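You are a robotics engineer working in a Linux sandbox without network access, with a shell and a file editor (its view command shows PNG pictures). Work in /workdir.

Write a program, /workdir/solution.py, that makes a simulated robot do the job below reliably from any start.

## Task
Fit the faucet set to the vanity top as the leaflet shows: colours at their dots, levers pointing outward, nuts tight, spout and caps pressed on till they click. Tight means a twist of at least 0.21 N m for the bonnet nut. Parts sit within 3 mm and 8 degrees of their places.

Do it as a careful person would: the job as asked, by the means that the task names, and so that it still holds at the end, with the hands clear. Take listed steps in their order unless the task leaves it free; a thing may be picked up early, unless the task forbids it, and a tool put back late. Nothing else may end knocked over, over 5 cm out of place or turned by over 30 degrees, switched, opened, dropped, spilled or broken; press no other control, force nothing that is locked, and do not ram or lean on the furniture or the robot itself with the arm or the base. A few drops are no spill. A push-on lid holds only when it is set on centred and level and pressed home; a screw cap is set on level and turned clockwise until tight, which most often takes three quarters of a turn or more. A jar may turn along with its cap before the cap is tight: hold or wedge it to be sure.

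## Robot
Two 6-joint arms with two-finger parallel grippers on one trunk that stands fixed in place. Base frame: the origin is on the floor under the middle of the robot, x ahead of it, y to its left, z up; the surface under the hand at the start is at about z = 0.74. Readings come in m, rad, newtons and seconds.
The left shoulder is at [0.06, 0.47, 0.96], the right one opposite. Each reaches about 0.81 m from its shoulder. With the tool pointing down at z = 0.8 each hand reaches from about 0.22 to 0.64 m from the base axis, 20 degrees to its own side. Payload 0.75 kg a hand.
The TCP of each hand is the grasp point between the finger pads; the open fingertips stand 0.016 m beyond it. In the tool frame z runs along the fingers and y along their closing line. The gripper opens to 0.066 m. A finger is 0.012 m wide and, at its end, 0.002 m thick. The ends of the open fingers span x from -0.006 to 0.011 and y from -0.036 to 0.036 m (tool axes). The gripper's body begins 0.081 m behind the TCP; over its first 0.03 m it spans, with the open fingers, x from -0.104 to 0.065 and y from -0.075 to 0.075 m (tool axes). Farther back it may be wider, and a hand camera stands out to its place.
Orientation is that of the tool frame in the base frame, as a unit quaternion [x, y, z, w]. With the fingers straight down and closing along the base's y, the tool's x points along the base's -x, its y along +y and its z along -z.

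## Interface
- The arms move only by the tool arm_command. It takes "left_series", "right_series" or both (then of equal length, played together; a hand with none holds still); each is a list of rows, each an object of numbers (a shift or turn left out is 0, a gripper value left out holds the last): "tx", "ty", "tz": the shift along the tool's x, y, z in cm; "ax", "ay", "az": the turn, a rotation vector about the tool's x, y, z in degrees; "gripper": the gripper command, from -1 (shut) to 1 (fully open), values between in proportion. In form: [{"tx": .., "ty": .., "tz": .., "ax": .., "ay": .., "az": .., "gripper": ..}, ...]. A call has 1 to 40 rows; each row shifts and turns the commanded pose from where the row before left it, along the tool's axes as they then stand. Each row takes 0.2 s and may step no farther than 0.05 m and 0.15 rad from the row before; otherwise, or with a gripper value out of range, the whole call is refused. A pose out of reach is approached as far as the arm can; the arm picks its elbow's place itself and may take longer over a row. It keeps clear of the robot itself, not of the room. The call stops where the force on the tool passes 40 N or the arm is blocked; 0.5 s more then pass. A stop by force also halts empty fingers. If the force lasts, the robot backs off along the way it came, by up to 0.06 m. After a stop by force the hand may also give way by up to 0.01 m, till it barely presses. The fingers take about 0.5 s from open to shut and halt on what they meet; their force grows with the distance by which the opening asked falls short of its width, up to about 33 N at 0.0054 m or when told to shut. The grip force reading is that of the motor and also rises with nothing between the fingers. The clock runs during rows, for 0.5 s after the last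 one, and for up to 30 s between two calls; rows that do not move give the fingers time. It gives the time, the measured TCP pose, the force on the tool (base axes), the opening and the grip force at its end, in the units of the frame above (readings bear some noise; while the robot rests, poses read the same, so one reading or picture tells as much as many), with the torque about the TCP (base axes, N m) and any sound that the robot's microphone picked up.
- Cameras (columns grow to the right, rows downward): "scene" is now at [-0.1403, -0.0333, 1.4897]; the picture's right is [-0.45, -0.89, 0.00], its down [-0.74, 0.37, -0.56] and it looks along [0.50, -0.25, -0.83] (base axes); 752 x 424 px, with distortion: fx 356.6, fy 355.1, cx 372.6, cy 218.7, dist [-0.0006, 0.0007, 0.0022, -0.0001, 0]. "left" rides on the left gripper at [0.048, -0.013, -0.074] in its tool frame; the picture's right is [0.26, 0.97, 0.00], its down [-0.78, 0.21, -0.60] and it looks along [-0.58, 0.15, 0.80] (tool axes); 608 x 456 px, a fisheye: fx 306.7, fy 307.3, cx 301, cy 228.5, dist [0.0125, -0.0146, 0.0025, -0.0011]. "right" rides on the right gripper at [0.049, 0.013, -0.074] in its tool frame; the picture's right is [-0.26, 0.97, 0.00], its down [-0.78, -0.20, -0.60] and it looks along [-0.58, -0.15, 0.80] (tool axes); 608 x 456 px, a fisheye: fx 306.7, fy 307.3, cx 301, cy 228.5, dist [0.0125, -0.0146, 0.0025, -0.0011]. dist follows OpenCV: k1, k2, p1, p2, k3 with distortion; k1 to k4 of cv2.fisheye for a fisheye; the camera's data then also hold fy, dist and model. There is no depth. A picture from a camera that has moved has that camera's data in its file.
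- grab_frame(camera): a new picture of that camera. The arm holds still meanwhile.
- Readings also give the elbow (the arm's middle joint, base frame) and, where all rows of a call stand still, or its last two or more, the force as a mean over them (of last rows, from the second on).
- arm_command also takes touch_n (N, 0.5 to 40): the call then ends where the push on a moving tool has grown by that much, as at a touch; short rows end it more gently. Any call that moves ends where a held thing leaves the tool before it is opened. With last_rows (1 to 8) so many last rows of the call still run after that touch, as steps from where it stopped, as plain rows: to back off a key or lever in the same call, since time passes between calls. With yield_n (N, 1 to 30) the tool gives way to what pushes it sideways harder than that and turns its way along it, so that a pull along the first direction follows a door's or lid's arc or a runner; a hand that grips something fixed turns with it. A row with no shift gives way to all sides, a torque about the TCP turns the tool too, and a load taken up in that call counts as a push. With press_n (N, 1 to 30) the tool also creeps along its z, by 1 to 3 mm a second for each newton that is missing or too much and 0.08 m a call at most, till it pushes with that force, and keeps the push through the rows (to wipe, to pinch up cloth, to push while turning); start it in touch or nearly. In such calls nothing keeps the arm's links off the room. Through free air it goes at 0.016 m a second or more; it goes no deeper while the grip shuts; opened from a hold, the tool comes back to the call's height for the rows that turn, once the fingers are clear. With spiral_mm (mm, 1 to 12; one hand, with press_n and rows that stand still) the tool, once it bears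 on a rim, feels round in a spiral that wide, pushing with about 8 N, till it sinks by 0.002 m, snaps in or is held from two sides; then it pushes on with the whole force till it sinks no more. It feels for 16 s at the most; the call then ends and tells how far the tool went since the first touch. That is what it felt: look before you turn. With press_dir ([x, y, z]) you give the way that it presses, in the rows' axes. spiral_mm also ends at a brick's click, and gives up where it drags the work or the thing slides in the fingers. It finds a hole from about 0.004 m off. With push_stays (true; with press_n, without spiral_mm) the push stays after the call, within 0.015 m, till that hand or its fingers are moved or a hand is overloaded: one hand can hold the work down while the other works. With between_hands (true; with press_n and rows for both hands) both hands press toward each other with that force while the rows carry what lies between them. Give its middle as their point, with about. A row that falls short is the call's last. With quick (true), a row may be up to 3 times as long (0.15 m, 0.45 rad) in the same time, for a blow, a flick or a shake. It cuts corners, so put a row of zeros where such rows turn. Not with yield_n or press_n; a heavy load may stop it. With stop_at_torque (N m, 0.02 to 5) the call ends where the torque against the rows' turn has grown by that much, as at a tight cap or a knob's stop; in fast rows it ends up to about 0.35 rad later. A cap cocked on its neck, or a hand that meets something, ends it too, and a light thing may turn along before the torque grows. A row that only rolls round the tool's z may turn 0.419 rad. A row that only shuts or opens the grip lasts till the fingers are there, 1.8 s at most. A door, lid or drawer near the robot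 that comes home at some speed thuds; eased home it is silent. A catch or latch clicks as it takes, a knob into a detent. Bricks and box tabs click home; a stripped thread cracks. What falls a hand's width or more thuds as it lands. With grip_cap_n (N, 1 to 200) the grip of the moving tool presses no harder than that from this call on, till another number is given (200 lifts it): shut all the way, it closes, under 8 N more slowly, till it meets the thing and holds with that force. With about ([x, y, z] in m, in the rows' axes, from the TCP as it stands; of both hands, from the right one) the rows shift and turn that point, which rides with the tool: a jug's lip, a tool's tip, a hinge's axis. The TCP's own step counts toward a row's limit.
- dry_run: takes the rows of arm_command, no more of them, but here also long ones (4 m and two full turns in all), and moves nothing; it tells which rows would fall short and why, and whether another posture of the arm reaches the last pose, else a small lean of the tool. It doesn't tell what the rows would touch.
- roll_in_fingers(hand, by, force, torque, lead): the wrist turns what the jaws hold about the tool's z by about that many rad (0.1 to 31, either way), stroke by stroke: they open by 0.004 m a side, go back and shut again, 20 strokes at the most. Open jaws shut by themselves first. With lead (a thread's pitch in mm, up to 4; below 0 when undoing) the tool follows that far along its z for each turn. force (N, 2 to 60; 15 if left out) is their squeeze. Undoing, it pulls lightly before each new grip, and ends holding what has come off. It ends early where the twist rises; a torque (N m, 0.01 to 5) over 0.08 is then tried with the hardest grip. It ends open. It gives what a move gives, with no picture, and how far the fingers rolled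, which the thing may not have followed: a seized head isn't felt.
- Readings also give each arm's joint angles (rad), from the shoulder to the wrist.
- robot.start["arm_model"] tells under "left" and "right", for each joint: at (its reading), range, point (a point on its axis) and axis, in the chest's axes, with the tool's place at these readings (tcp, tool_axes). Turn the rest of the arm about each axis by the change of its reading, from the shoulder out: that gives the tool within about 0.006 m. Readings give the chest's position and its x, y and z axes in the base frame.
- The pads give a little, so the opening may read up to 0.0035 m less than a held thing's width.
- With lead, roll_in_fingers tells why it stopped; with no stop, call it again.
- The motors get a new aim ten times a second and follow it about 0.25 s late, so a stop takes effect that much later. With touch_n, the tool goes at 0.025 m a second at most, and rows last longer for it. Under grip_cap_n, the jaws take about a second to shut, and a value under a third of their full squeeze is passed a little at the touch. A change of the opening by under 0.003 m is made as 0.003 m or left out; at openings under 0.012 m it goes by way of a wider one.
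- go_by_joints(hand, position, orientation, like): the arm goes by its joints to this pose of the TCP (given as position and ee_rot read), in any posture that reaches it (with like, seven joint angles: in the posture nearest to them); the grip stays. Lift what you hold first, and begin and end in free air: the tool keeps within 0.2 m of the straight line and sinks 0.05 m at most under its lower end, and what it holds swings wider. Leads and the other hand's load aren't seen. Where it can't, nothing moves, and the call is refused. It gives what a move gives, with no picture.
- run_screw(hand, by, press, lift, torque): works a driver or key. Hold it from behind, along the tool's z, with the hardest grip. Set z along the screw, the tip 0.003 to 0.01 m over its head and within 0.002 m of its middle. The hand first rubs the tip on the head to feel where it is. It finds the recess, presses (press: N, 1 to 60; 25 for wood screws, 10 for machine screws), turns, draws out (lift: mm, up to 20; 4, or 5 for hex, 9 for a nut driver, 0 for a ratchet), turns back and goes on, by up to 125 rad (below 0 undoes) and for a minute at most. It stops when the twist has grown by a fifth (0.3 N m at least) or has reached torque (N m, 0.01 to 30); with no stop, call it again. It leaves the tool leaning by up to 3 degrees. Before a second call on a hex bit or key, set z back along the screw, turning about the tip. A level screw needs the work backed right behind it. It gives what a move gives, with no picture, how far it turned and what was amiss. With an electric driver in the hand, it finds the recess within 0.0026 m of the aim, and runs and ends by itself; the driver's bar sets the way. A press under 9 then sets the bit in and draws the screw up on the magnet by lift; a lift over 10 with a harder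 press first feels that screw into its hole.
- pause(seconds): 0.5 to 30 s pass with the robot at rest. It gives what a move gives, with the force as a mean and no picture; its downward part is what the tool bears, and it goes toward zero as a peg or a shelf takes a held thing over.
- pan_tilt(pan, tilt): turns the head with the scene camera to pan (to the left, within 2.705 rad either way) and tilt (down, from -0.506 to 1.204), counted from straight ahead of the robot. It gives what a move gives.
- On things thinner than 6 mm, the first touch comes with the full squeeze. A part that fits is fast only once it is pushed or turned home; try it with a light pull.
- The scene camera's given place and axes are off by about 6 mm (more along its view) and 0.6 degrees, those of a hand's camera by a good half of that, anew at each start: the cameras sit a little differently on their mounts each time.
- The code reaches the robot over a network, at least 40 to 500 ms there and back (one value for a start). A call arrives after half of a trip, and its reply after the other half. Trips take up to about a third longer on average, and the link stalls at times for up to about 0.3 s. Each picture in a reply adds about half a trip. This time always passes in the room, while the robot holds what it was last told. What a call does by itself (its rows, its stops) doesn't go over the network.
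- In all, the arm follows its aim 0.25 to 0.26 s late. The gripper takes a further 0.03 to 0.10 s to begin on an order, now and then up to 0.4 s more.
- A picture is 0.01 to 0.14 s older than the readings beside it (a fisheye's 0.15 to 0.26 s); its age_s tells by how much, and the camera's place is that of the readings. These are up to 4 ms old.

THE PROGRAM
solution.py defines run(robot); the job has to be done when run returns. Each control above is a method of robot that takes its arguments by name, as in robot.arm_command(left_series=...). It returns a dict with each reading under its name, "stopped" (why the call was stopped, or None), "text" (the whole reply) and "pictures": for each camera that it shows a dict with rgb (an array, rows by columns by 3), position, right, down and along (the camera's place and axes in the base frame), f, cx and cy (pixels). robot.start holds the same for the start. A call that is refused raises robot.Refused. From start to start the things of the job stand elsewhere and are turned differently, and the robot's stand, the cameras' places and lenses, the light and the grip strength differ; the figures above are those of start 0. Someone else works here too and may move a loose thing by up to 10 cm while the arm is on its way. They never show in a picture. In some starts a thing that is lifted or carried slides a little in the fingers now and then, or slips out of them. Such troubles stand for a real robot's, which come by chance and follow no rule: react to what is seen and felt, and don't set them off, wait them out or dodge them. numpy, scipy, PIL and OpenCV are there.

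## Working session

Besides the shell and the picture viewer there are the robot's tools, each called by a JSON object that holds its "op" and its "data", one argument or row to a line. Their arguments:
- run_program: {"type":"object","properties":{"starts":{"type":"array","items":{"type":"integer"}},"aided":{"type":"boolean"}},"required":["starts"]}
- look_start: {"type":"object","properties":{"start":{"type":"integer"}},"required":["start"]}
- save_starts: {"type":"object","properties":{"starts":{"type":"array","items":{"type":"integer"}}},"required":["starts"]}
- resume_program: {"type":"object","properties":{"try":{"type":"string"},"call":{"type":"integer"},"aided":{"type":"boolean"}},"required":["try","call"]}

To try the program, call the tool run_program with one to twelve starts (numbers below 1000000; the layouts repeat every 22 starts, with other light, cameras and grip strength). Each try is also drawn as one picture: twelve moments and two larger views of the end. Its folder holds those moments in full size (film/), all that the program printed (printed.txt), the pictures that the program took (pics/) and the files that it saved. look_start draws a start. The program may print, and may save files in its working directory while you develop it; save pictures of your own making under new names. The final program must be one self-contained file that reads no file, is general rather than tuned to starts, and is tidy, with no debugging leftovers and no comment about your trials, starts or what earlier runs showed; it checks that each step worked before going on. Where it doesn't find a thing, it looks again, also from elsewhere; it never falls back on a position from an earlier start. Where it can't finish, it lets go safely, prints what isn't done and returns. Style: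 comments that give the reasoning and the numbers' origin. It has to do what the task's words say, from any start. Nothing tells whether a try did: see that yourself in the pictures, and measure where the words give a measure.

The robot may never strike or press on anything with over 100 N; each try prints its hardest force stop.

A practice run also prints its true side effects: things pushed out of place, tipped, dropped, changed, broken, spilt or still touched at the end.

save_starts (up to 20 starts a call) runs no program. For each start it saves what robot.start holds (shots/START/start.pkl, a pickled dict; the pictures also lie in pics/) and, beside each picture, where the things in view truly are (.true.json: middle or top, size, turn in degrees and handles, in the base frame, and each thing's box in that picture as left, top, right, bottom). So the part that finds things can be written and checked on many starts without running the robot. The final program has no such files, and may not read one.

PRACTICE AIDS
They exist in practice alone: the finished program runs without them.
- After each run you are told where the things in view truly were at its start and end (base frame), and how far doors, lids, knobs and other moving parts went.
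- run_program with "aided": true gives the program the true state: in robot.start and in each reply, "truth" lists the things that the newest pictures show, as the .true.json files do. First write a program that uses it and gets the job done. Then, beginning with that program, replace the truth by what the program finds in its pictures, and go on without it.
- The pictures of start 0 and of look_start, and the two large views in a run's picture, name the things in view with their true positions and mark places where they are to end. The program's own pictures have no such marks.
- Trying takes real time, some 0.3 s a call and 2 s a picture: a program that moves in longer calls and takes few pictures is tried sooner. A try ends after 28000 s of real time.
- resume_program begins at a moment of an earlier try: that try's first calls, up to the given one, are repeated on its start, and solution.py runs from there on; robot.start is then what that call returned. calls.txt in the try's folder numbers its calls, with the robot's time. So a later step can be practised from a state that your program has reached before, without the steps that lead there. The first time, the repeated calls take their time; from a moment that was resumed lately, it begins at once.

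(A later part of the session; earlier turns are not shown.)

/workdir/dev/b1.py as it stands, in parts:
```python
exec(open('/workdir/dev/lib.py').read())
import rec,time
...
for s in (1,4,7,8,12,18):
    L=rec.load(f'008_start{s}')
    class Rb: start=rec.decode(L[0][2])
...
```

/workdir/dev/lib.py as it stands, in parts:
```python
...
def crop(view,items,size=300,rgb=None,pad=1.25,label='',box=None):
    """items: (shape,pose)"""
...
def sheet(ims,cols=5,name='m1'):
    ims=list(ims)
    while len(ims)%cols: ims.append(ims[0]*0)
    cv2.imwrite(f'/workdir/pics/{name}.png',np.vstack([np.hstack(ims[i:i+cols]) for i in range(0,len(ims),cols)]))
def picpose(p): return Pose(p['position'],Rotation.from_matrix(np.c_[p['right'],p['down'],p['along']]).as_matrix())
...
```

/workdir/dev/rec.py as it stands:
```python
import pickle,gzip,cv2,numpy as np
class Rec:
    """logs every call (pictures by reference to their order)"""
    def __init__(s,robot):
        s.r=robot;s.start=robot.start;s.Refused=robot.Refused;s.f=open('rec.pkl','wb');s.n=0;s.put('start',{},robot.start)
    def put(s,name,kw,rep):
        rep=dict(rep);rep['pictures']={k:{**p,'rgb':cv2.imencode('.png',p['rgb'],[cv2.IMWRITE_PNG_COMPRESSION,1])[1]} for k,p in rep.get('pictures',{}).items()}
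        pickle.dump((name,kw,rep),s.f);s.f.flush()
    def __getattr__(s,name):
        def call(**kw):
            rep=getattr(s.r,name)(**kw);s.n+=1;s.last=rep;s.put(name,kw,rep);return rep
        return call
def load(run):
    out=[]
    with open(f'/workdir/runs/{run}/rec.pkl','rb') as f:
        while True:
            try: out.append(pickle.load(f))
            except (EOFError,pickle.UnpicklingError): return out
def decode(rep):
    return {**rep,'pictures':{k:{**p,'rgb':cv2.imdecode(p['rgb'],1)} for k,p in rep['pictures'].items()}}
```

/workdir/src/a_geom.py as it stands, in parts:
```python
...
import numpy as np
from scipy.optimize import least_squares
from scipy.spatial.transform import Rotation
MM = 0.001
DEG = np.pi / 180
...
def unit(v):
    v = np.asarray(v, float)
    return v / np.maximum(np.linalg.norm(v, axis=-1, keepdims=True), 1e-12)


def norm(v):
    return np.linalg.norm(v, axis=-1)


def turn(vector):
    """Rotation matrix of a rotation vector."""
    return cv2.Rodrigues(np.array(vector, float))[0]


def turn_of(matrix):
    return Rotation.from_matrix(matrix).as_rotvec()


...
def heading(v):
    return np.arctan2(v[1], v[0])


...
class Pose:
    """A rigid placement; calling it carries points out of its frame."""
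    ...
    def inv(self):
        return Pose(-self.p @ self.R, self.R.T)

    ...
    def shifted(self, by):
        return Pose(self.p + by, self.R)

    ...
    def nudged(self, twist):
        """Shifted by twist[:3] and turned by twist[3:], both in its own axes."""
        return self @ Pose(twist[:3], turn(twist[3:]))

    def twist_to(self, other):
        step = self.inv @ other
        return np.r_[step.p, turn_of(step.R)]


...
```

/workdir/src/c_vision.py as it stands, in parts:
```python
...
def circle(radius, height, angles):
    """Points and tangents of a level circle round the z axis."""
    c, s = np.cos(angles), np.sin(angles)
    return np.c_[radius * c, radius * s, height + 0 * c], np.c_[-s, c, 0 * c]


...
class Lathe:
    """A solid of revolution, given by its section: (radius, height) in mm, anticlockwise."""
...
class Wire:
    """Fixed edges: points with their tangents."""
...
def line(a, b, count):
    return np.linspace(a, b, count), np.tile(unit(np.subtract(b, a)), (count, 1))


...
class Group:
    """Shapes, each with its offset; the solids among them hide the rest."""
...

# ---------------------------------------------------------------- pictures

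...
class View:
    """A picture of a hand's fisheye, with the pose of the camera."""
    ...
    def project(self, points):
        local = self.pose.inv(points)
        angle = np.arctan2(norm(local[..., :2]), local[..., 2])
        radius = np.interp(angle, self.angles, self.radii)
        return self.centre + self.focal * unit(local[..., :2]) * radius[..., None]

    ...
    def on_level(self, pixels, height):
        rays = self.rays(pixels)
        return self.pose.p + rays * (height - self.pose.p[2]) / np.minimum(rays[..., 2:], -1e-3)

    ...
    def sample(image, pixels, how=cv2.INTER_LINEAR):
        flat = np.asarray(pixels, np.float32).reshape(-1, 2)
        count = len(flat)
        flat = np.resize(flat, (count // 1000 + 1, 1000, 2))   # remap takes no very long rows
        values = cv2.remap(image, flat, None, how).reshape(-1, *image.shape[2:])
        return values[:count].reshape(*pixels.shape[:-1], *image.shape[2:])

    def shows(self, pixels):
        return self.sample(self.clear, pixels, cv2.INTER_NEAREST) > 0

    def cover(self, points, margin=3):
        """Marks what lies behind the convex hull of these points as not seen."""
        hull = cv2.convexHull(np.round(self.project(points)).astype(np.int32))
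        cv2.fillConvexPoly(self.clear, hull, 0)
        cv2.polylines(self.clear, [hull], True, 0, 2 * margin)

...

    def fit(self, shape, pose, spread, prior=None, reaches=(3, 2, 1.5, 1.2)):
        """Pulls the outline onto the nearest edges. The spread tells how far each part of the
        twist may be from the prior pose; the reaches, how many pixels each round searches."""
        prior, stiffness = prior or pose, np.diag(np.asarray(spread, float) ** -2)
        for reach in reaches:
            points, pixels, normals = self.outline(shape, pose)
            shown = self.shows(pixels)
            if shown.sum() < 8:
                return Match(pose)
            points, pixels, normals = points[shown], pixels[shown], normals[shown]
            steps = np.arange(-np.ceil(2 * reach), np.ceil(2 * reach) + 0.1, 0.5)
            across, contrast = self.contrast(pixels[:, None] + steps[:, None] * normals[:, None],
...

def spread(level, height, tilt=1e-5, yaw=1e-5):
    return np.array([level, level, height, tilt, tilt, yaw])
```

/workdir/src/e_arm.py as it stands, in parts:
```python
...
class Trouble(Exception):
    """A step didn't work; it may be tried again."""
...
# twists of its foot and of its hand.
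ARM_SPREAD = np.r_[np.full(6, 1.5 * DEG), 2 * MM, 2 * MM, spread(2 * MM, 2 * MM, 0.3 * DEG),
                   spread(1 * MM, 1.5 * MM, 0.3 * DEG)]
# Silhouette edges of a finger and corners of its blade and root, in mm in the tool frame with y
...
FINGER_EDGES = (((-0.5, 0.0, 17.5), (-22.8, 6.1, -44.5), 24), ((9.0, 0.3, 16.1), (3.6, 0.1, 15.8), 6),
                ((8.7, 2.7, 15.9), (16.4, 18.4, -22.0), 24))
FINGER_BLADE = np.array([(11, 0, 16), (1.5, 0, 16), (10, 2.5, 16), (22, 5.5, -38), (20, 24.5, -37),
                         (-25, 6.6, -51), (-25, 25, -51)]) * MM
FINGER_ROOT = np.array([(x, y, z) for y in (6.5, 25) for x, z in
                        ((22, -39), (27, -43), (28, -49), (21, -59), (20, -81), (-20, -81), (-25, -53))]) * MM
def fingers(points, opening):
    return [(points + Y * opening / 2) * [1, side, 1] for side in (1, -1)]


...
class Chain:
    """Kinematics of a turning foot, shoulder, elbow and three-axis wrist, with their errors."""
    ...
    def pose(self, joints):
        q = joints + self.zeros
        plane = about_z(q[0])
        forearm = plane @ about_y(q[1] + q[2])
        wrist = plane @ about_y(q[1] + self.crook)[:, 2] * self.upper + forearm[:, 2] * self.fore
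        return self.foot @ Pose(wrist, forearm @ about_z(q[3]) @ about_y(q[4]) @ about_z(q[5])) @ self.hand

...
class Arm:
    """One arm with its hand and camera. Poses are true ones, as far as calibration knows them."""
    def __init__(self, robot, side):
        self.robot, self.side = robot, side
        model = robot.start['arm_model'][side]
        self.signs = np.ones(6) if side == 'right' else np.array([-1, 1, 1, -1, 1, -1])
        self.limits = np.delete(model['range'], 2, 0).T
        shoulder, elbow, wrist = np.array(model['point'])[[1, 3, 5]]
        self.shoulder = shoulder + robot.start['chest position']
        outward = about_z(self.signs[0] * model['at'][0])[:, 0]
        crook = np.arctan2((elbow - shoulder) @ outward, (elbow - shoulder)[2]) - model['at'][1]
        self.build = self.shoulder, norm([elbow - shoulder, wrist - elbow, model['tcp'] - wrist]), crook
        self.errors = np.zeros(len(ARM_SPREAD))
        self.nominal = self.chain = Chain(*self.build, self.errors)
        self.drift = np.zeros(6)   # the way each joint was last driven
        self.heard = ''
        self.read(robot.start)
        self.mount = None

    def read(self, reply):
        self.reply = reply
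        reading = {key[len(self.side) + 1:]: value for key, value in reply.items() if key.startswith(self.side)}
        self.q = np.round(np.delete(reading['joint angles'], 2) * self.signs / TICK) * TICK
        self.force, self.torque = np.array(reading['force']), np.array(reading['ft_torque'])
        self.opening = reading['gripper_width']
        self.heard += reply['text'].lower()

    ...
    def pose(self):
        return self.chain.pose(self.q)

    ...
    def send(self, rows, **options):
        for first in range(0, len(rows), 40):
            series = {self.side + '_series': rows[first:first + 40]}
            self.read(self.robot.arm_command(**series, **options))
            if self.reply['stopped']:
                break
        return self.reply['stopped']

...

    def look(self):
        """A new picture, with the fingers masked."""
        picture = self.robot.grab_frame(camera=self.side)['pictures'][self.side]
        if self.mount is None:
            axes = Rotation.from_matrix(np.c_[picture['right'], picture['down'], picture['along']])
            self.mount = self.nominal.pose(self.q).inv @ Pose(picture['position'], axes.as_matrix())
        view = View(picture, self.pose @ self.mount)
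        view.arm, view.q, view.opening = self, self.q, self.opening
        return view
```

View /workdir/pics/m1.png

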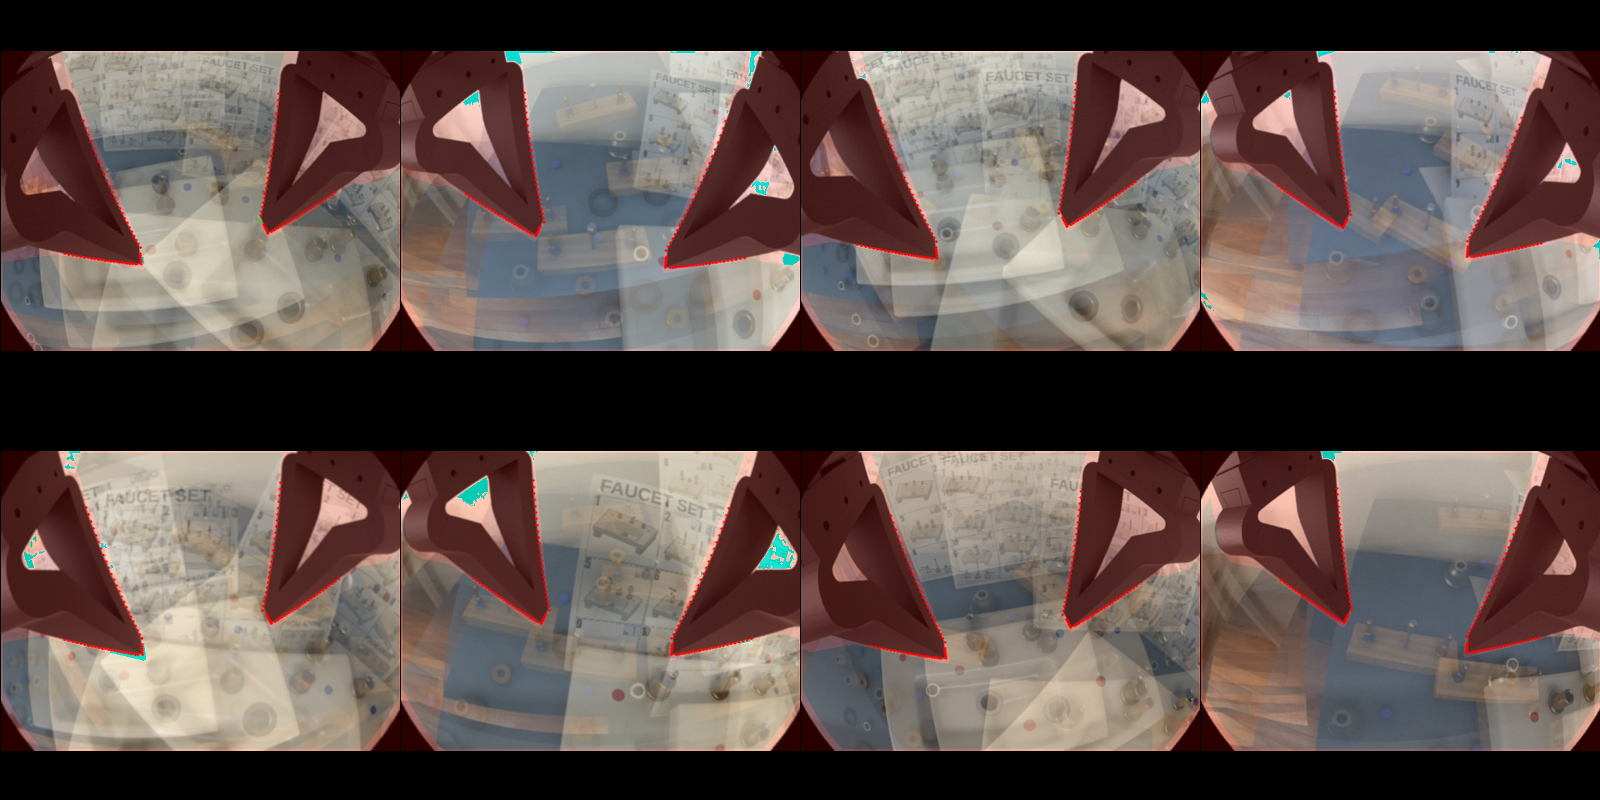

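```bash
cd /workdir && python3 - <<'EOF'
import re
s=open('src/c_vision.py').read()
s=s.replace('''    def fit(self, shape, pose, spread, prior=None, reaches=(3, 2, 1.5, 1.2)):
        """Pulls the outline onto the nearest edges. The spread tells how far each part of the
        twist may be from the prior pose; the reaches, how many pixels each round searches."""
        prior, stiffness = prior or pose, np.diag(np.asarray(spread, float) ** -2)''','''    def fit(self, shape, pose, doubt, prior=None, reaches=(3, 2, 1.5, 1.2)):
        """Pulls the outline onto the nearest edges. The doubt is the covariance of the twist
        from the prior pose; the reaches tell how many pixels each round searches."""
        prior, stiffness = prior or pose, np.linalg.inv(doubt)''')
s=s.replace('''def spread(level, height, tilt=1e-5, yaw=1e-5):
    return np.array([level, level, height, tilt, tilt, yaw])''','''def spread(level, height, tilt=1e-5, yaw=1e-5):
    """The covariance of a twist, from its standard deviations."""
    return np.diag([level, level, height, tilt, tilt, yaw]) ** 2''')
open('src/c_vision.py','w').write(s)
s=open('src/e_arm.py').read()
s=s.replace('''ARM_SPREAD = np.r_[np.full(6, 1.5 * DEG), 2 * MM, 2 * MM, spread(2 * MM, 2 * MM, 0.3 * DEG),
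                   spread(1 * MM, 1.5 * MM, 0.3 * DEG)]''','''ARM_DOUBT = block_diag(np.eye(6) * (1.5 * DEG) ** 2, np.eye(2) * (2 * MM) ** 2,
                       spread(2 * MM, 2 * MM, 0.3 * DEG), spread(1 * MM, 1.5 * MM, 0.3 * DEG))''').replace('ARM_SPREAD','ARM_DOUBT')
s=s[:s.index('    def look(self):')]+'''    def nudge(self, change):
        self.errors = self.errors + change
        self.chain = Chain(*self.build, self.errors)

    def snap(self):
        return self.robot.grab_frame(camera=self.side)['pictures'][self.side], self.q, self.opening

    def find_mount(self, snaps):
        """Finds how the camera sits from where the fingers show. In the mean of several pictures
        they alone stay sharp."""
        picture, _, opening = snaps[0]
        mean = np.sqrt(np.mean([snap[0]['rgb'].astype(np.float32) ** 2 for snap in snaps], 0))
        view = View({**picture, 'rgb': mean}, self.mount)
        view.grain = 3.0
        edges = Wire(*[line(*ends, count) for a, b, count in FINGER_EDGES
                       for ends in fingers(np.array([a, b]) * MM, opening)])
        match = view.fit(edges, Pose(), spread(3 * MM, 3 * MM, 0.2 * DEG, 0.2 * DEG),
                         reaches=(20, 14, 10, 6, 4, 2, 1.5, 1.2))
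        if match.score < 0.6:
            raise Trouble(f'the {self.side} camera does not show the fingers')
        self.mount = match.pose.inv @ self.mount

    def view(self, picture, q, opening):
        view = View(picture, self.chain.pose(q) @ self.mount)
        view.arm, view.q, view.opening = self, q, opening
        for corners in fingers(FINGER_BLADE, opening) + fingers(FINGER_ROOT, opening):
            view.cover(self.chain.pose(q)(corners))
        return view

    def look(self):
        """A new picture, with the fingers masked."""
        return self.view(*self.snap())
'''
s=s.replace('''        self.mount = None
''','''        camera = robot.start['pictures'][side]
        axes = Rotation.from_matrix(np.c_[camera['right'], camera['down'], camera['along']])
        self.mount = self.pose.inv @ Pose(camera['position'], axes.as_matrix())
''')
open('src/e_arm.py','w').write(s)
s=open('src/a_geom.py').read()
s=s.replace('from scipy.optimize import least_squares','from scipy.linalg import block_diag')
open('src/a_geom.py','w').write(s)
EOF
cat > src/d_shapes.py <<'EOF'
# ---------------------------------------------------------------- the things of the job

TABLE = 0.74
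DECK = TABLE + 85 * MM

# Places on the vanity top. Its frame has the origin at the foot of the spout's shank,
# x toward the back and y to the left.
SHANK = np.zeros(3)
VALVES = np.array([(0, 101.6, 0), (0, -101.6, 0)]) * MM
DOTS = np.array([(-11, 152.3, 0), (-11, -152.3, 0)]) * MM
GUIDE = np.array([39, 0, 0]) * MM
DRAIN = np.array([-118.5, 0, -50]) * MM
CORNERS = np.array([(51.8, 210.4, -2.5), (-228, 210.4, -2.5), (-228, -210.4, -2.5), (51.8, -210.4, -2.5)]) * MM


def disc(radius, count):
    return circle(radius * MM, 0, np.arange(count) * 2 * np.pi / count)


def stub(bore, radius, height):
    return Lathe((bore, 0), (17.5, 0), (17.5, 2), (radius, 2), (radius, height), (bore, height))


DECK_MARKS = [(Wire(*[line(a * 0.95 + b * 0.05, a * 0.05 + b * 0.95, 20)
                      for a, b in zip(CORNERS, np.roll(CORNERS, 1, 0))]), SHANK),
              (Wire(disc(8, 16)), DOTS[0]), (Wire(disc(8, 16)), DOTS[1])]
VANITY = Group(*DECK_MARKS, (Wire(disc(27, 36), disc(15.6, 24)), DRAIN), (stub(4.7, 7.75, 44), SHANK),
               (stub(8.8, 12, 28), VALVES[0]), (stub(8.8, 12, 28), VALVES[1]),
               (Lathe((5.5, 0), (6.7, 0), (6.7, 30), (5.5, 30)), GUIDE))
EOF
cat > src/g_world.py <<'EOF'
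# ---------------------------------------------------------------- where things are

class Thing:
    def __init__(self, name, shape, pose):
        self.name, self.shape, self.pose = name, shape, pose

    def nudge(self, twist):
        self.pose = self.pose.nudged(twist)


class Belief:
    """A Kalman filter over the errors of both arms and the poses of the things. Each sighting
    tells where a thing is and, at the same time, how far the arm is from where it reads."""
    # What no calibration removes: the encoders' ticks, as they show at the camera.
    JITTER = spread(0.35 * MM, 0.35 * MM, 0.07 * DEG, 0.07 * DEG)

    def __init__(self):
        self.spans, self.covariance = {}, np.zeros((0, 0))

    def doubt(self, owner, covariance):
        """Enters an arm or thing anew, forgetting how well it was known."""
        if owner not in self.spans:
            self.spans[owner] = slice(len(self.covariance), len(self.covariance) + len(covariance))
            self.covariance = np.pad(self.covariance, (0, len(covariance)))
        span = self.spans[owner]
        self.covariance[span] = self.covariance[:, span] = 0
        self.covariance[span, span] = covariance

    def expect(self, view, thing):
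        """How the thing's apparent twist depends on the state, and its covariance."""
        arm, tiny = view.arm, 1e-6
        view.pose = arm.chain.pose(view.q) @ arm.mount
        cameras = [Chain(*arm.build, arm.errors + step).pose(view.q) @ arm.mount
                   for step in np.eye(len(arm.errors)) * tiny]
        cameras += [view.pose.nudged(step) for step in np.eye(6) * tiny]
        shifts = np.transpose([thing.pose.twist_to(view.pose @ c.inv @ thing.pose) for c in cameras]) / tiny
        slopes = np.zeros((6, len(self.covariance)))
        slopes[:, self.spans[arm]], slopes[:, self.spans[thing]] = shifts[:, :-6], np.eye(6)
        return slopes, slopes @ self.covariance @ slopes.T + shifts[:, -6:] @ self.JITTER @ shifts[:, -6:].T

    def learn(self, thing, match, slopes, doubt):
        """Takes in a match that was fitted with that doubt round the thing's pose."""
        gain = self.covariance @ slopes.T @ np.linalg.inv(doubt)
        change = gain @ thing.pose.twist_to(match.pose)
        remains = np.linalg.inv(np.linalg.inv(doubt) + match.information)
        self.covariance -= gain @ (doubt - remains) @ gain.T
        self.covariance = (self.covariance + self.covariance.T) / 2
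        for owner, span in self.spans.items():
            owner.nudge(change[span])


def dots_in(view, channel):
    """Where round spots of a primary colour on white lie, if they are at the deck's height."""
    rgb = view.rgb
    strong = rgb[..., channel] > 1.45 * np.delete(rgb, channel, 2).max(2) * (1 if channel == 0 else 0.85) + 5
    count, _, stats, centres = cv2.connectedComponentsWithStats((strong & (view.clear > 0)).astype(np.uint8))
    found = []
    for area, centre in zip(stats[1:, cv2.CC_STAT_AREA], centres[1:]):
        place = view.on_level(centre, DECK)
        rim = disc(8, 16)[0]
        if area > 15 and 0.4 < area / (cv2.contourArea(view.project(place + rim).astype(np.float32)) + 1) < 1.8:
            around = view.sample(rgb, view.project(place + 2 * rim)).min(1)
            if np.median(around) > 2 * view.sample(rgb, centre).min():
                found.append(place)
    return found
EOF
cat > dev/b2.py <<'EOF'
exec(open('/workdir/dev/lib.py').read())
import rec,time
def load(s,quiet=False):
    L=rec.load(f'008_start{s}')
    class Rb: start=rec.decode(L[0][2])
    arms={k:Arm(Rb,k) for k in ('right','left')};sn={'right':[],'left':[]};B=Belief()
    for n,k,r in L:
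        if n=='arm_command':
            for a in arms.values(): a.read(r)
        if n=='grab_frame': a=arms[k['camera']];sn[a.side].append((rec.decode(r)['pictures'][a.side],a.q,a.opening))
    V=[]
    for a in arms.values(): a.find_mount(sn[a.side][:5]);V+=[a.view(*x) for x in sn[a.side]];B.doubt(a,ARM_DOUBT)
    D=[(v,r,b) for v in V for r in dots_in(v,0) for b in dots_in(v,2) if abs(norm(r-b)-.3046)<.04]
    v,r,b=D[0];R=turn(Z*(heading(r-b)-np.pi/2));van=Thing('v',VANITY,Pose((r+b)/2-R@DOTS.mean(0),R));rough=Group(*DECK_MARKS)
    if not quiet: print(s,[V.index(d[0]) for d in D],van.pose.p*1000)
    for rnd in range(2):
        B.doubt(van,spread(.03,.3*MM,.05*DEG,.1))
        for a in arms.values(): B.doubt(a,ARM_DOUBT)
        out=[]
        for w in [v]+sorted([w for w in V if w is not v],key=lambda w:(w.arm is not v.arm,norm(w.q-v.q) if w.arm is v.arm else norm(w.pose.p-van.pose.p))):
            H,P=B.expect(w,van);p=van.pose
            if rnd==0: p=w.fit(rough,p,P,reaches=(25,18,12,8,5)).pose
            m=w.fit(VANITY,p,P,van.pose);tw=van.pose.twist_to(m.pose)
            out.append('%d:%.2f/%.2f/%.1f'%(V.index(w),m.score,m.seen,np.sqrt(tw@np.linalg.solve(P,tw))))
            if m.score>.5 and m.seen>.2: B.learn(van,m,H,P)
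        if not quiet: print(' '.join(out))
    if not quiet:
        print(van.pose.p*1000,turn_of(van.pose.R)/DEG)
        for a in arms.values(): print(a.errors[:6]/DEG,a.errors[6:]*1000)
    for w in V: w.pose=w.arm.chain.pose(w.q)@w.arm.mount
    return V,van,B,arms
if __name__=='__main__':
    for s in (1,4,7,8,12,18):
        t=time.time();load(s);print('t',time.time()-t)
EOF
python3 dev/b2.py
```

```text
1 [1, 4, 4, 12, 17, 18, 19] [ 519.28 -173.54  825.  ]
1:0.77/0.90/2.9 2:0.80/0.72/1.9 0:0.74/0.70/2.4 10:0.61/0.11/0.8 3:0.78/0.42/1.8 11:0.92/0.09/1.9 8:0.00/0.00/0.0 9:0.00/0.00/0.0 4:0.71/0.83/2.7 7:0.00/0.00/0.0 6:0.57/0.09/0.7 5:0.72/0.88/2.0 15:0.32/0.16/2.6 18:0.75/0.85/1.5 14:0.64/0.25/1.8 19:0.72/0.93/1.2 16:0.66/0.80/2.1 17:0.76/0.96/3.2 13:0.02/0.02/3.9 12:0.22/0.14/2.6
1:0.77/0.90/0.1 2:0.80/0.72/1.0 0:0.74/0.70/0.7 10:0.60/0.12/0.3 3:0.79/0.42/1.3 11:0.92/0.09/1.9 8:0.00/0.00/0.0 9:0.00/0.00/0.0 4:0.71/0.83/2.2 7:0.00/0.00/0.0 6:0.74/0.09/1.6 5:0.72/0.88/1.3 15:0.91/0.15/0.5 18:0.75/0.85/0.1 14:0.68/0.25/1.1 19:0.73/0.93/0.8 16:0.71/0.80/0.9 17:0.76/0.96/2.3 13:0.95/0.02/0.1 12:0.87/0.12/1.2
[ 523.67 -206.14  824.9 ] [ 0.01 -0.02 -0.54]
[ 0.36  0.16 -0.49 -3.54  2.5   1.16] [-1.22  0.15 -0.12  1.12  2.61 -6.53  4.48  0.   -1.34  0.92  0.88 -0.37 -0.61  0.  ]
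[-0.69  0.64 -0.69  0.71  0.56  1.55] [ 0.76  0.02  0.12 -1.05  1.72  0.98 -3.91 -0.   -1.36  1.31  1.52  0.25 -0.66  0.  ]
t 4.385589599609375
4 [1, 2, 2, 4, 18, 19] [ 557.23 -234.98  825.  ]
1:0.76/0.83/2.6 2:0.76/0.91/1.7 0:0.71/0.73/2.4 10:0.63/0.37/2.0 3:0.77/0.73/2.0 11:0.92/0.15/2.0 8:0.94/0.03/1.5 9:0.91/0.02/1.5 4:0.70/0.95/1.9 7:0.00/0.00/5.7 6:0.16/0.08/3.7 5:0.72/0.94/1.2 15:0.41/0.17/1.0 18:0.59/0.68/1.9 14:0.37/0.12/3.1 19:0.70/0.92/5.9 16:0.48/0.87/5.8 17:0.64/0.98/5.8 13:0.00/0.02/7.5 12:0.20/0.08/6.4
1:0.76/0.82/0.1 2:0.76/0.91/0.5 0:0.72/0.74/0.4 10:0.64/0.37/0.5 3:0.78/0.73/1.5 11:0.93/0.15/1.7 8:0.96/0.03/0.7 9:0.97/0.02/0.7 4:0.71/0.95/1.3 7:0.00/0.00/1.0 6:0.79/0.07/1.4 5:0.72/0.94/1.2 15:0.76/0.17/1.0 14:0.80/0.13/0.9 18:0.63/0.68/0.6 19:0.71/0.92/1.9 16:0.64/0.87/2.3 17:0.72/0.98/2.2 13:0.00/0.00/0.0 12:0.74/0.08/0.8
[ 575.93 -252.52  824.94] [ 0.01 -0.02 -0.14]
[ 0.76 -0.09 -0.15 -3.39  0.46 -1.5 ] [-0.84 -0.23 -0.82  1.18  2.2  -5.51  7.77  0.   -1.37  1.35 -0.33  4.72 -0.18 -0.  ]
[-0.01  0.77 -1.75 -0.41  2.63  1.54] [-0.73  0.79  0.26 -1.49  0.43  3.47 -2.28 -0.   -2.71  4.24  3.08  5.69 -4.08  0.  ]
t 4.4986677169799805
7 [0, 1, 1, 1, 2, 2, 2, 3, 15, 16, 16, 17, 17, 18, 19] [ 457.44 -142.19  825.  ]
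0:0.74/0.83/2.3 1:0.71/0.85/2.0 2:0.74/0.79/2.0 3:0.83/0.46/0.8 10:0.00/0.00/0.0 11:0.63/0.16/0.7 4:0.71/0.55/1.2 8:0.00/0.00/0.0 9:0.00/0.00/0.0 5:0.68/0.77/1.5 6:0.98/0.03/1.5 7:0.00/0.00/0.0 15:0.19/0.78/4.7 18:0.72/0.93/2.9 19:0.72/0.87/1.4 14:0.47/0.31/2.2 17:0.71/0.92/1.5 16:0.19/0.60/8.5 13:0.20/0.28/7.3 12:0.53/0.09/4.7
0:0.73/0.83/0.2 1:0.71/0.85/0.8 2:0.74/0.79/1.1 3:0.83/0.46/0.8 10:0.00/0.00/0.0 11:0.63/0.16/0.9 4:0.71/0.55/1.1 8:0.00/0.00/0.0 9:0.00/0.00/0.0 5:0.68/0.77/1.4 6:0.99/0.03/1.0 7:0.00/0.00/0.0 15:0.71/0.83/0.3 18:0.72/0.93/1.4 14:0.58/0.28/1.6 19:0.72/0.87/1.6 17:0.71/0.92/0.8 16:0.70/0.55/2.3 13:0.67/0.22/1.1 12:0.92/0.07/1.1
[ 480.13 -156.23  824.97] [ 0.01 -0.01 -0.65]
[ 0.47 -0.29  0.29 -3.53  0.02  0.38] [-0.04  0.69 -0.02  0.63  1.41 -3.05  6.79  0.   -0.61  0.89  0.28  3.25 -3.77  0.  ]
[-0.41 -0.21  0.11 -0.79 -2.61 -3.35] [-0.38  1.56 -0.06 -0.55 -0.26  2.47  0.26 -0.    0.11  0.43 -0.03 -1.   -1.7  -0.  ]
t 3.874058246612549
8 [2, 3, 5] [ 420.11 -293.56  825.  ]
2:0.79/0.94/1.1 1:0.73/0.79/1.1 3:0.77/0.71/1.4 0:0.76/0.49/1.1 10:0.00/0.00/0.0 11:0.73/0.55/2.0 8:0.96/0.02/1.0 4:0.77/0.73/1.5 6:0.83/0.22/1.1 7:0.77/0.07/1.0 9:0.00/0.00/0.0 5:0.76/0.73/1.5 15:0.50/0.47/3.8 19:0.41/0.71/3.4 18:0.41/0.94/4.8 17:0.29/0.77/3.8 14:0.00/0.00/0.0 16:0.38/0.05/6.3 12:0.00/0.00/0.0 13:0.00/0.00/0.0
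2:0.79/0.94/0.0 1:0.73/0.79/1.0 3:0.77/0.71/0.9 0:0.76/0.49/0.7 10:0.00/0.00/0.0 11:0.73/0.55/1.8 8:0.94/0.02/1.1 4:0.77/0.73/1.4 6:0.84/0.22/1.1 7:0.75/0.07/0.9 9:0.00/0.00/0.0 5:0.76/0.73/1.0 15:0.65/0.47/1.8 19:0.24/0.70/1.3 18:0.69/0.94/3.1 17:0.61/0.75/2.5 14:0.00/0.00/0.0 16:0.79/0.05/2.0 12:0.00/0.00/0.0 13:0.00/0.00/0.0
[ 426.99 -301.08  824.99] [-0.   -0.01  0.15]
[ 0.58 -0.43  0.04 -1.52 -0.2   0.41] [-0.   -0.35 -0.11 -0.21  0.51 -4.25  7.46  0.   -0.74  0.21  0.85  1.61 -3.37  0.  ]
[-0.48 -0.26 -0.1   0.21  0.49 -1.78] [ 0.31  0.8  -0.02  0.17  0.13  4.88 -0.45 -0.    0.16 -0.24  0.96 -1.41 -2.38 -0.  ]
t 3.3300955295562744
12 [2, 2, 4, 4, 5, 5, 5, 11, 11] [ 467.28 -337.77  825.  ]
2:0.79/0.77/1.4 1:0.72/0.82/1.9 3:0.76/0.86/1.5 0:0.65/0.37/0.5 10:0.70/0.11/1.7 11:0.72/0.57/2.0 8:0.64/0.26/0.5 6:0.92/0.20/1.2 4:0.73/0.93/2.1 7:0.55/0.16/0.9 9:0.75/0.06/0.4 5:0.72/0.88/2.3 15:0.23/0.43/7.9 19:0.33/0.68/2.5 18:0.46/0.95/4.7 17:0.20/0.80/4.4 14:0.00/0.00/0.0 16:0.42/0.12/3.9 12:0.00/0.00/0.0 13:0.00/0.00/0.0
2:0.79/0.77/0.1 1:0.72/0.82/1.0 3:0.76/0.86/0.9 0:0.68/0.37/1.0 10:0.70/0.11/0.7 11:0.71/0.57/1.0 8:0.65/0.26/0.8 6:0.92/0.20/1.1 4:0.73/0.93/1.8 7:0.54/0.16/0.8 9:0.74/0.06/0.6 5:0.72/0.88/1.7 15:0.20/0.47/0.8 19:0.27/0.68/0.6 18:0.61/0.95/1.7 17:0.29/0.76/0.5 14:0.00/0.00/0.0 16:0.54/0.04/2.7 12:0.00/0.00/0.0 13:0.00/0.00/0.0
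[ 475.82 -362.1   824.99] [ 0.02 -0.01 -1.41]
[-0.88 -0.27  0.12 -1.77  1.2  -1.88] [ 0.21  0.1   0.19  0.15  0.8  -5.43  5.93 -0.   -0.51  0.25  0.08  3.39 -1.36 -0.  ]
[ 0.23  0.83 -0.07 -1.27 -1.36 -0.91] [-0.34 -0.12 -0.09 -0.01 -0.45  0.07  1.02  0.    0.02 -0.03  0.24  0.28 -1.33 -0.  ]
t 2.73000168800354
18 [2, 3, 4, 4, 5, 5, 11, 11] [ 482.36 -370.33  825.  ]
2:0.84/0.54/1.9 1:0.76/0.72/1.8 3:0.77/0.80/1.7 0:0.64/0.28/0.6 10:0.96/0.03/1.6 11:0.75/0.63/2.3 8:0.62/0.26/0.9 4:0.75/0.94/1.5 6:0.78/0.36/1.5 7:0.60/0.27/0.8 9:0.72/0.05/0.3 5:0.74/0.91/1.7 15:0.26/0.46/6.4 19:0.34/0.70/2.6 18:0.46/0.96/4.1 17:0.34/0.79/6.1 14:0.00/0.00/0.0 16:0.28/0.26/2.4 12:0.00/0.00/0.0 13:0.00/0.00/0.0
2:0.84/0.54/0.1 1:0.76/0.72/1.2 3:0.76/0.80/1.3 0:0.67/0.28/0.4 10:0.96/0.03/1.2 11:0.75/0.63/2.0 8:0.62/0.26/0.7 4:0.75/0.94/1.4 6:0.78/0.36/1.3 7:0.61/0.27/0.8 9:0.73/0.05/0.2 5:0.75/0.91/1.1 15:0.20/0.43/0.5 19:0.16/0.66/0.4 18:0.18/0.96/0.5 17:0.21/0.82/0.6 14:0.00/0.00/0.0 16:0.26/0.26/1.7 12:0.00/0.00/0.0 13:0.00/0.00/0.0
[ 478.96 -342.59  824.96] [-0.   -0.01  0.78]
[ 0.01  0.17 -0.06  2.48 -0.8  -0.6 ] [ 0.23  0.16  0.11 -0.06  1.65  0.04  0.44  0.   -0.49 -0.13  0.63 -0.18 -5.65 -0.  ]
[0. 0. 0. 0. 0. 0.] [0. 0. 0. 0. 0. 0. 0. 0. 0. 0. 0. 0. 0. 0.]
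t 2.9667375087738037
```

```bash
cd /workdir && cat > dev/b3.py <<'EOF'
exec(open('/workdir/dev/lib.py').read())
L=pickle.load(open('runs/006_start0/log.pkl','rb'));T=pickle.load(open('dev/truth.pkl','rb'))[0]
P=[e for e in L if e['kind']=='pic'];print([e['tag'] for e in P])
ims=[]
for e in P:
    v=View(e['pic'],picpose(e['pic']));key=str(e['tag']).split('_')[0].split()[0]
    c=[t for t in T if key in t['name']]
    if not c: continue
    t=min(c,key=lambda t:norm(v.pose.p-t['centre']));px=v.project(np.array(t['centre']));h=max(t['size'])*.6*307/norm(v.pose.p-t['centre'])+14
    ims.append(crop(v,[(Wire(line([0,0,0],[0,0,1e-4],2)),Pose(t['centre']))],230,box=(*px,h),label=str(e['tag']),rgb=np.clip(e['pic']['rgb']*1.3,0,255)))
sheet(ims,8)
EOF
python3 dev/b3.py
```

```text
['surveyR', 'surveyR2', 'lever', 'lever', 'spout', 'spout', 'bell', 'stopper', 'cap', 'bell', 'sleeve', 'ring', 'nut', 'cap', 'cart', 'pin']
```

View /workdir/pics/m1.png

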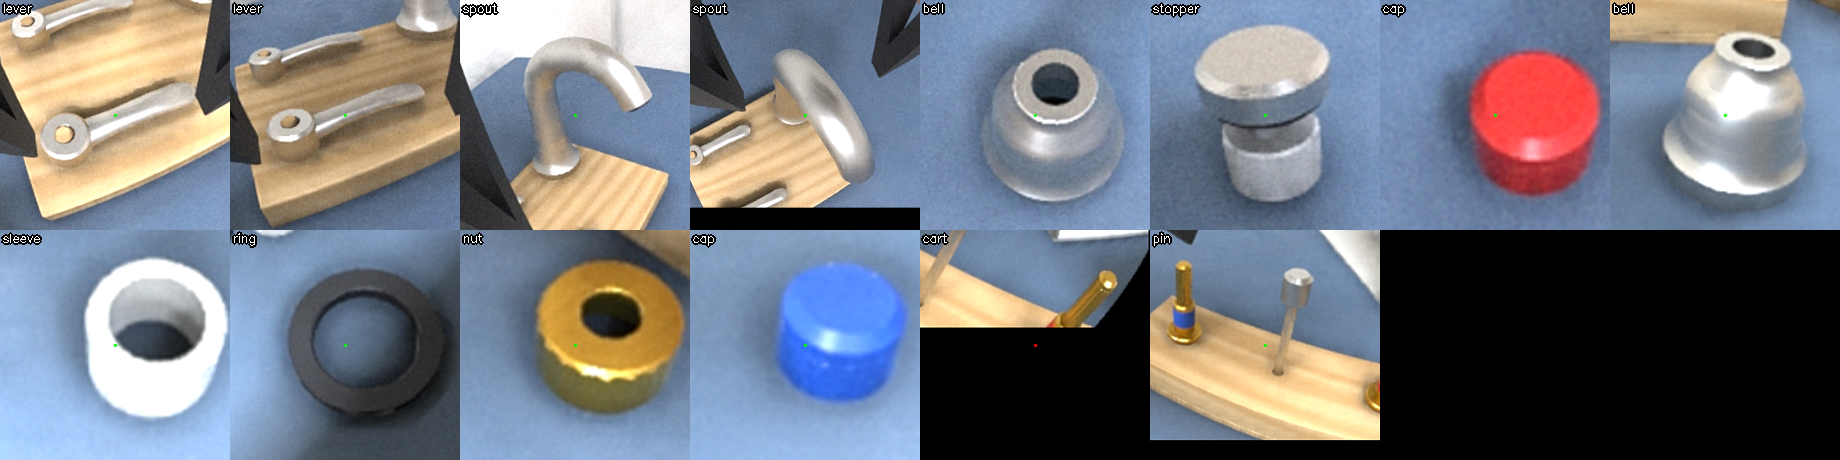

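```bash
cd /workdir && python3 - <<'EOF'
s=open('src/e_arm.py').read()
s=s.replace("np.eye(6) * (1.5 * DEG) ** 2, np.eye(2)","np.diag(np.repeat([0.7, 2.2], 3) * DEG) ** 2, np.eye(2)")
open('src/e_arm.py','w').write(s)
s=open('dev/b2.py').read()
s=s.replace("            if rnd==0: p=w.fit(rough,p,P,reaches=(25,18,12,8,5)).pose\n","""            sg=np.sqrt(np.trace(P[:2,:2]))
            if sg>5*MM:
                sh=[d-p(DOTS[i]) for i,c in ((0,0),(1,2)) for d in dots_in(w,c) if norm(d-p(DOTS[i]))<3*sg]
                if sh: p=p.shifted(np.mean(sh,0))
            if sg>1.5*MM: p=w.fit(rough,p,P,van.pose,reaches=(25,18,12,8,5) if rnd==0 else (8,5)).pose
""")
open('dev/b2.py','w').write(s)
EOF
cat > dev/b4.py <<'EOF'
exec(open('/workdir/dev/b2.py').read().split("if __name__")[0])
ims=[];T=pickle.load(open('dev/truth.pkl','rb'))
for s in (1,4,7,8,12,18):
    V,van,B,arms=load(s,s<12)
    xs,ys=np.meshgrid(np.arange(.9,.1,-.002),np.arange(.4,-.95,-.002),indexing='ij');P=np.stack([xs,ys,xs*0+.745],-1);S=[]
    for v in V:
        px=v.project(P);c=v.sample(v.rgb,px);c[~v.shows(px)|(unit(P-v.pose.p)[...,2]>-.6)]=np.nan;S.append(c)
    im=np.nan_to_num(np.nanmedian(S,0)).astype(np.uint8)[...,::-1].copy()
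    for t in T[s]: cv2.circle(im,(int((.4-t['centre'][1])/.002),int((.9-t['centre'][0])/.002)),1,(0,255,0),-1)
    c=van.pose(CORNERS);cv2.polylines(im,[np.int32(np.c_[(.4-c[:,1]),(.9-c[:,0])]/.002)],True,(0,0,255))
    ims.append(im)
sheet(ims,3)
EOF
python3 dev/b4.py 2>&1 | grep -v Warn
```

```text
  im=np.nan_to_num(np.nanmedian(S,0)).astype(np.uint8)[...,::-1].copy()
12 [2, 2, 4, 4, 5, 5, 5, 11, 11] [ 467.28 -337.77  825.  ]
2:0.79/0.77/1.1 1:0.72/0.82/1.6 3:0.76/0.86/1.4 0:0.64/0.37/0.5 10:0.70/0.11/1.7 11:0.72/0.57/2.0 8:0.64/0.26/0.6 6:0.92/0.20/1.2 4:0.73/0.94/2.1 7:0.56/0.16/0.7 9:0.74/0.06/0.6 5:0.72/0.88/2.2 15:0.23/0.44/7.2 19:0.33/0.68/2.3 18:0.46/0.95/5.3 17:0.33/0.76/3.2 14:0.00/0.00/0.0 16:0.39/0.12/3.3 12:0.00/0.00/0.0 13:0.00/0.00/0.0
2:0.23/0.69/0.9 1:0.12/0.86/1.7 3:0.14/0.82/2.4 0:0.13/0.27/2.5 10:0.72/0.12/0.5 11:0.46/0.56/0.7 8:0.68/0.26/1.0 6:0.91/0.20/1.5 4:0.73/0.94/2.6 7:0.67/0.17/1.7 9:0.72/0.07/0.5 5:0.72/0.88/1.6 15:0.74/0.51/2.2 19:0.73/0.68/1.1 18:0.77/0.95/0.8 17:0.71/0.74/1.6 14:0.00/0.00/0.0 16:0.97/0.04/0.9 12:0.00/0.00/0.0 13:0.00/0.00/0.0
[ 473.86 -352.89  824.99] [ 0.01 -0.   -0.13]
[ 0.23 -0.3   0.09 -1.62  1.4  -2.15] [ 0.71  1.71 -0.54 -0.29 -0.21 -5.04  3.45  0.   -1.65 -0.24  0.42  3.13  0.64 -0.  ]
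[ 0.93 -0.09  0.27 -3.12  0.6  -2.13] [-0.24 -0.57  0.62  0.33  0.65 -1.31 -2.19  0.   -0.42 -0.1   0.94  1.47 -0.34 -0.  ]
18 [2, 3, 4, 4, 5, 5, 11, 11] [ 482.36 -370.33  825.  ]
2:0.84/0.54/1.5 1:0.76/0.72/1.9 3:0.77/0.80/1.5 0:0.64/0.28/0.6 10:0.94/0.04/1.5 11:0.75/0.63/2.2 8:0.62/0.26/0.8 4:0.75/0.94/1.5 6:0.78/0.36/1.5 7:0.61/0.27/0.6 9:0.71/0.05/0.2 5:0.74/0.91/1.6 15:0.26/0.46/6.1 19:0.34/0.70/2.4 18:0.40/0.96/3.6 17:0.33/0.77/7.7 14:0.00/0.00/0.0 16:0.29/0.15/6.4 12:0.00/0.00/0.0 13:0.00/0.00/0.0
2:0.83/0.54/0.1 1:0.76/0.72/1.3 3:0.77/0.80/1.0 0:0.65/0.28/0.4 10:0.97/0.03/1.3 11:0.75/0.63/1.9 8:0.62/0.26/0.7 4:0.75/0.94/1.3 6:0.78/0.36/1.3 7:0.61/0.27/0.8 9:0.73/0.05/0.1 5:0.75/0.91/1.1 15:0.74/0.53/1.7 19:0.73/0.70/2.0 18:0.76/0.96/1.2 17:0.71/0.80/0.8 14:0.00/0.00/0.0 16:0.78/0.12/0.7 12:0.00/0.00/0.0 13:0.00/0.00/0.0
[ 481.04 -349.42  824.96] [-0.   -0.02 -0.04]
[-0.79  0.2  -0.07  2.48 -0.79 -0.58] [ 0.28  0.14  0.37 -0.99  1.49  0.14 -0.34 -0.   -0.41 -0.12  0.73  0.07 -5.79 -0.  ]
[ 0.05 -0.31 -0.05 -0.24 -1.42 -1.58] [-0.09  0.07 -0.35  0.94  0.47 -3.79  7.55  0.   -0.07  0.37  0.31  1.94 -2.04 -0.  ]
```

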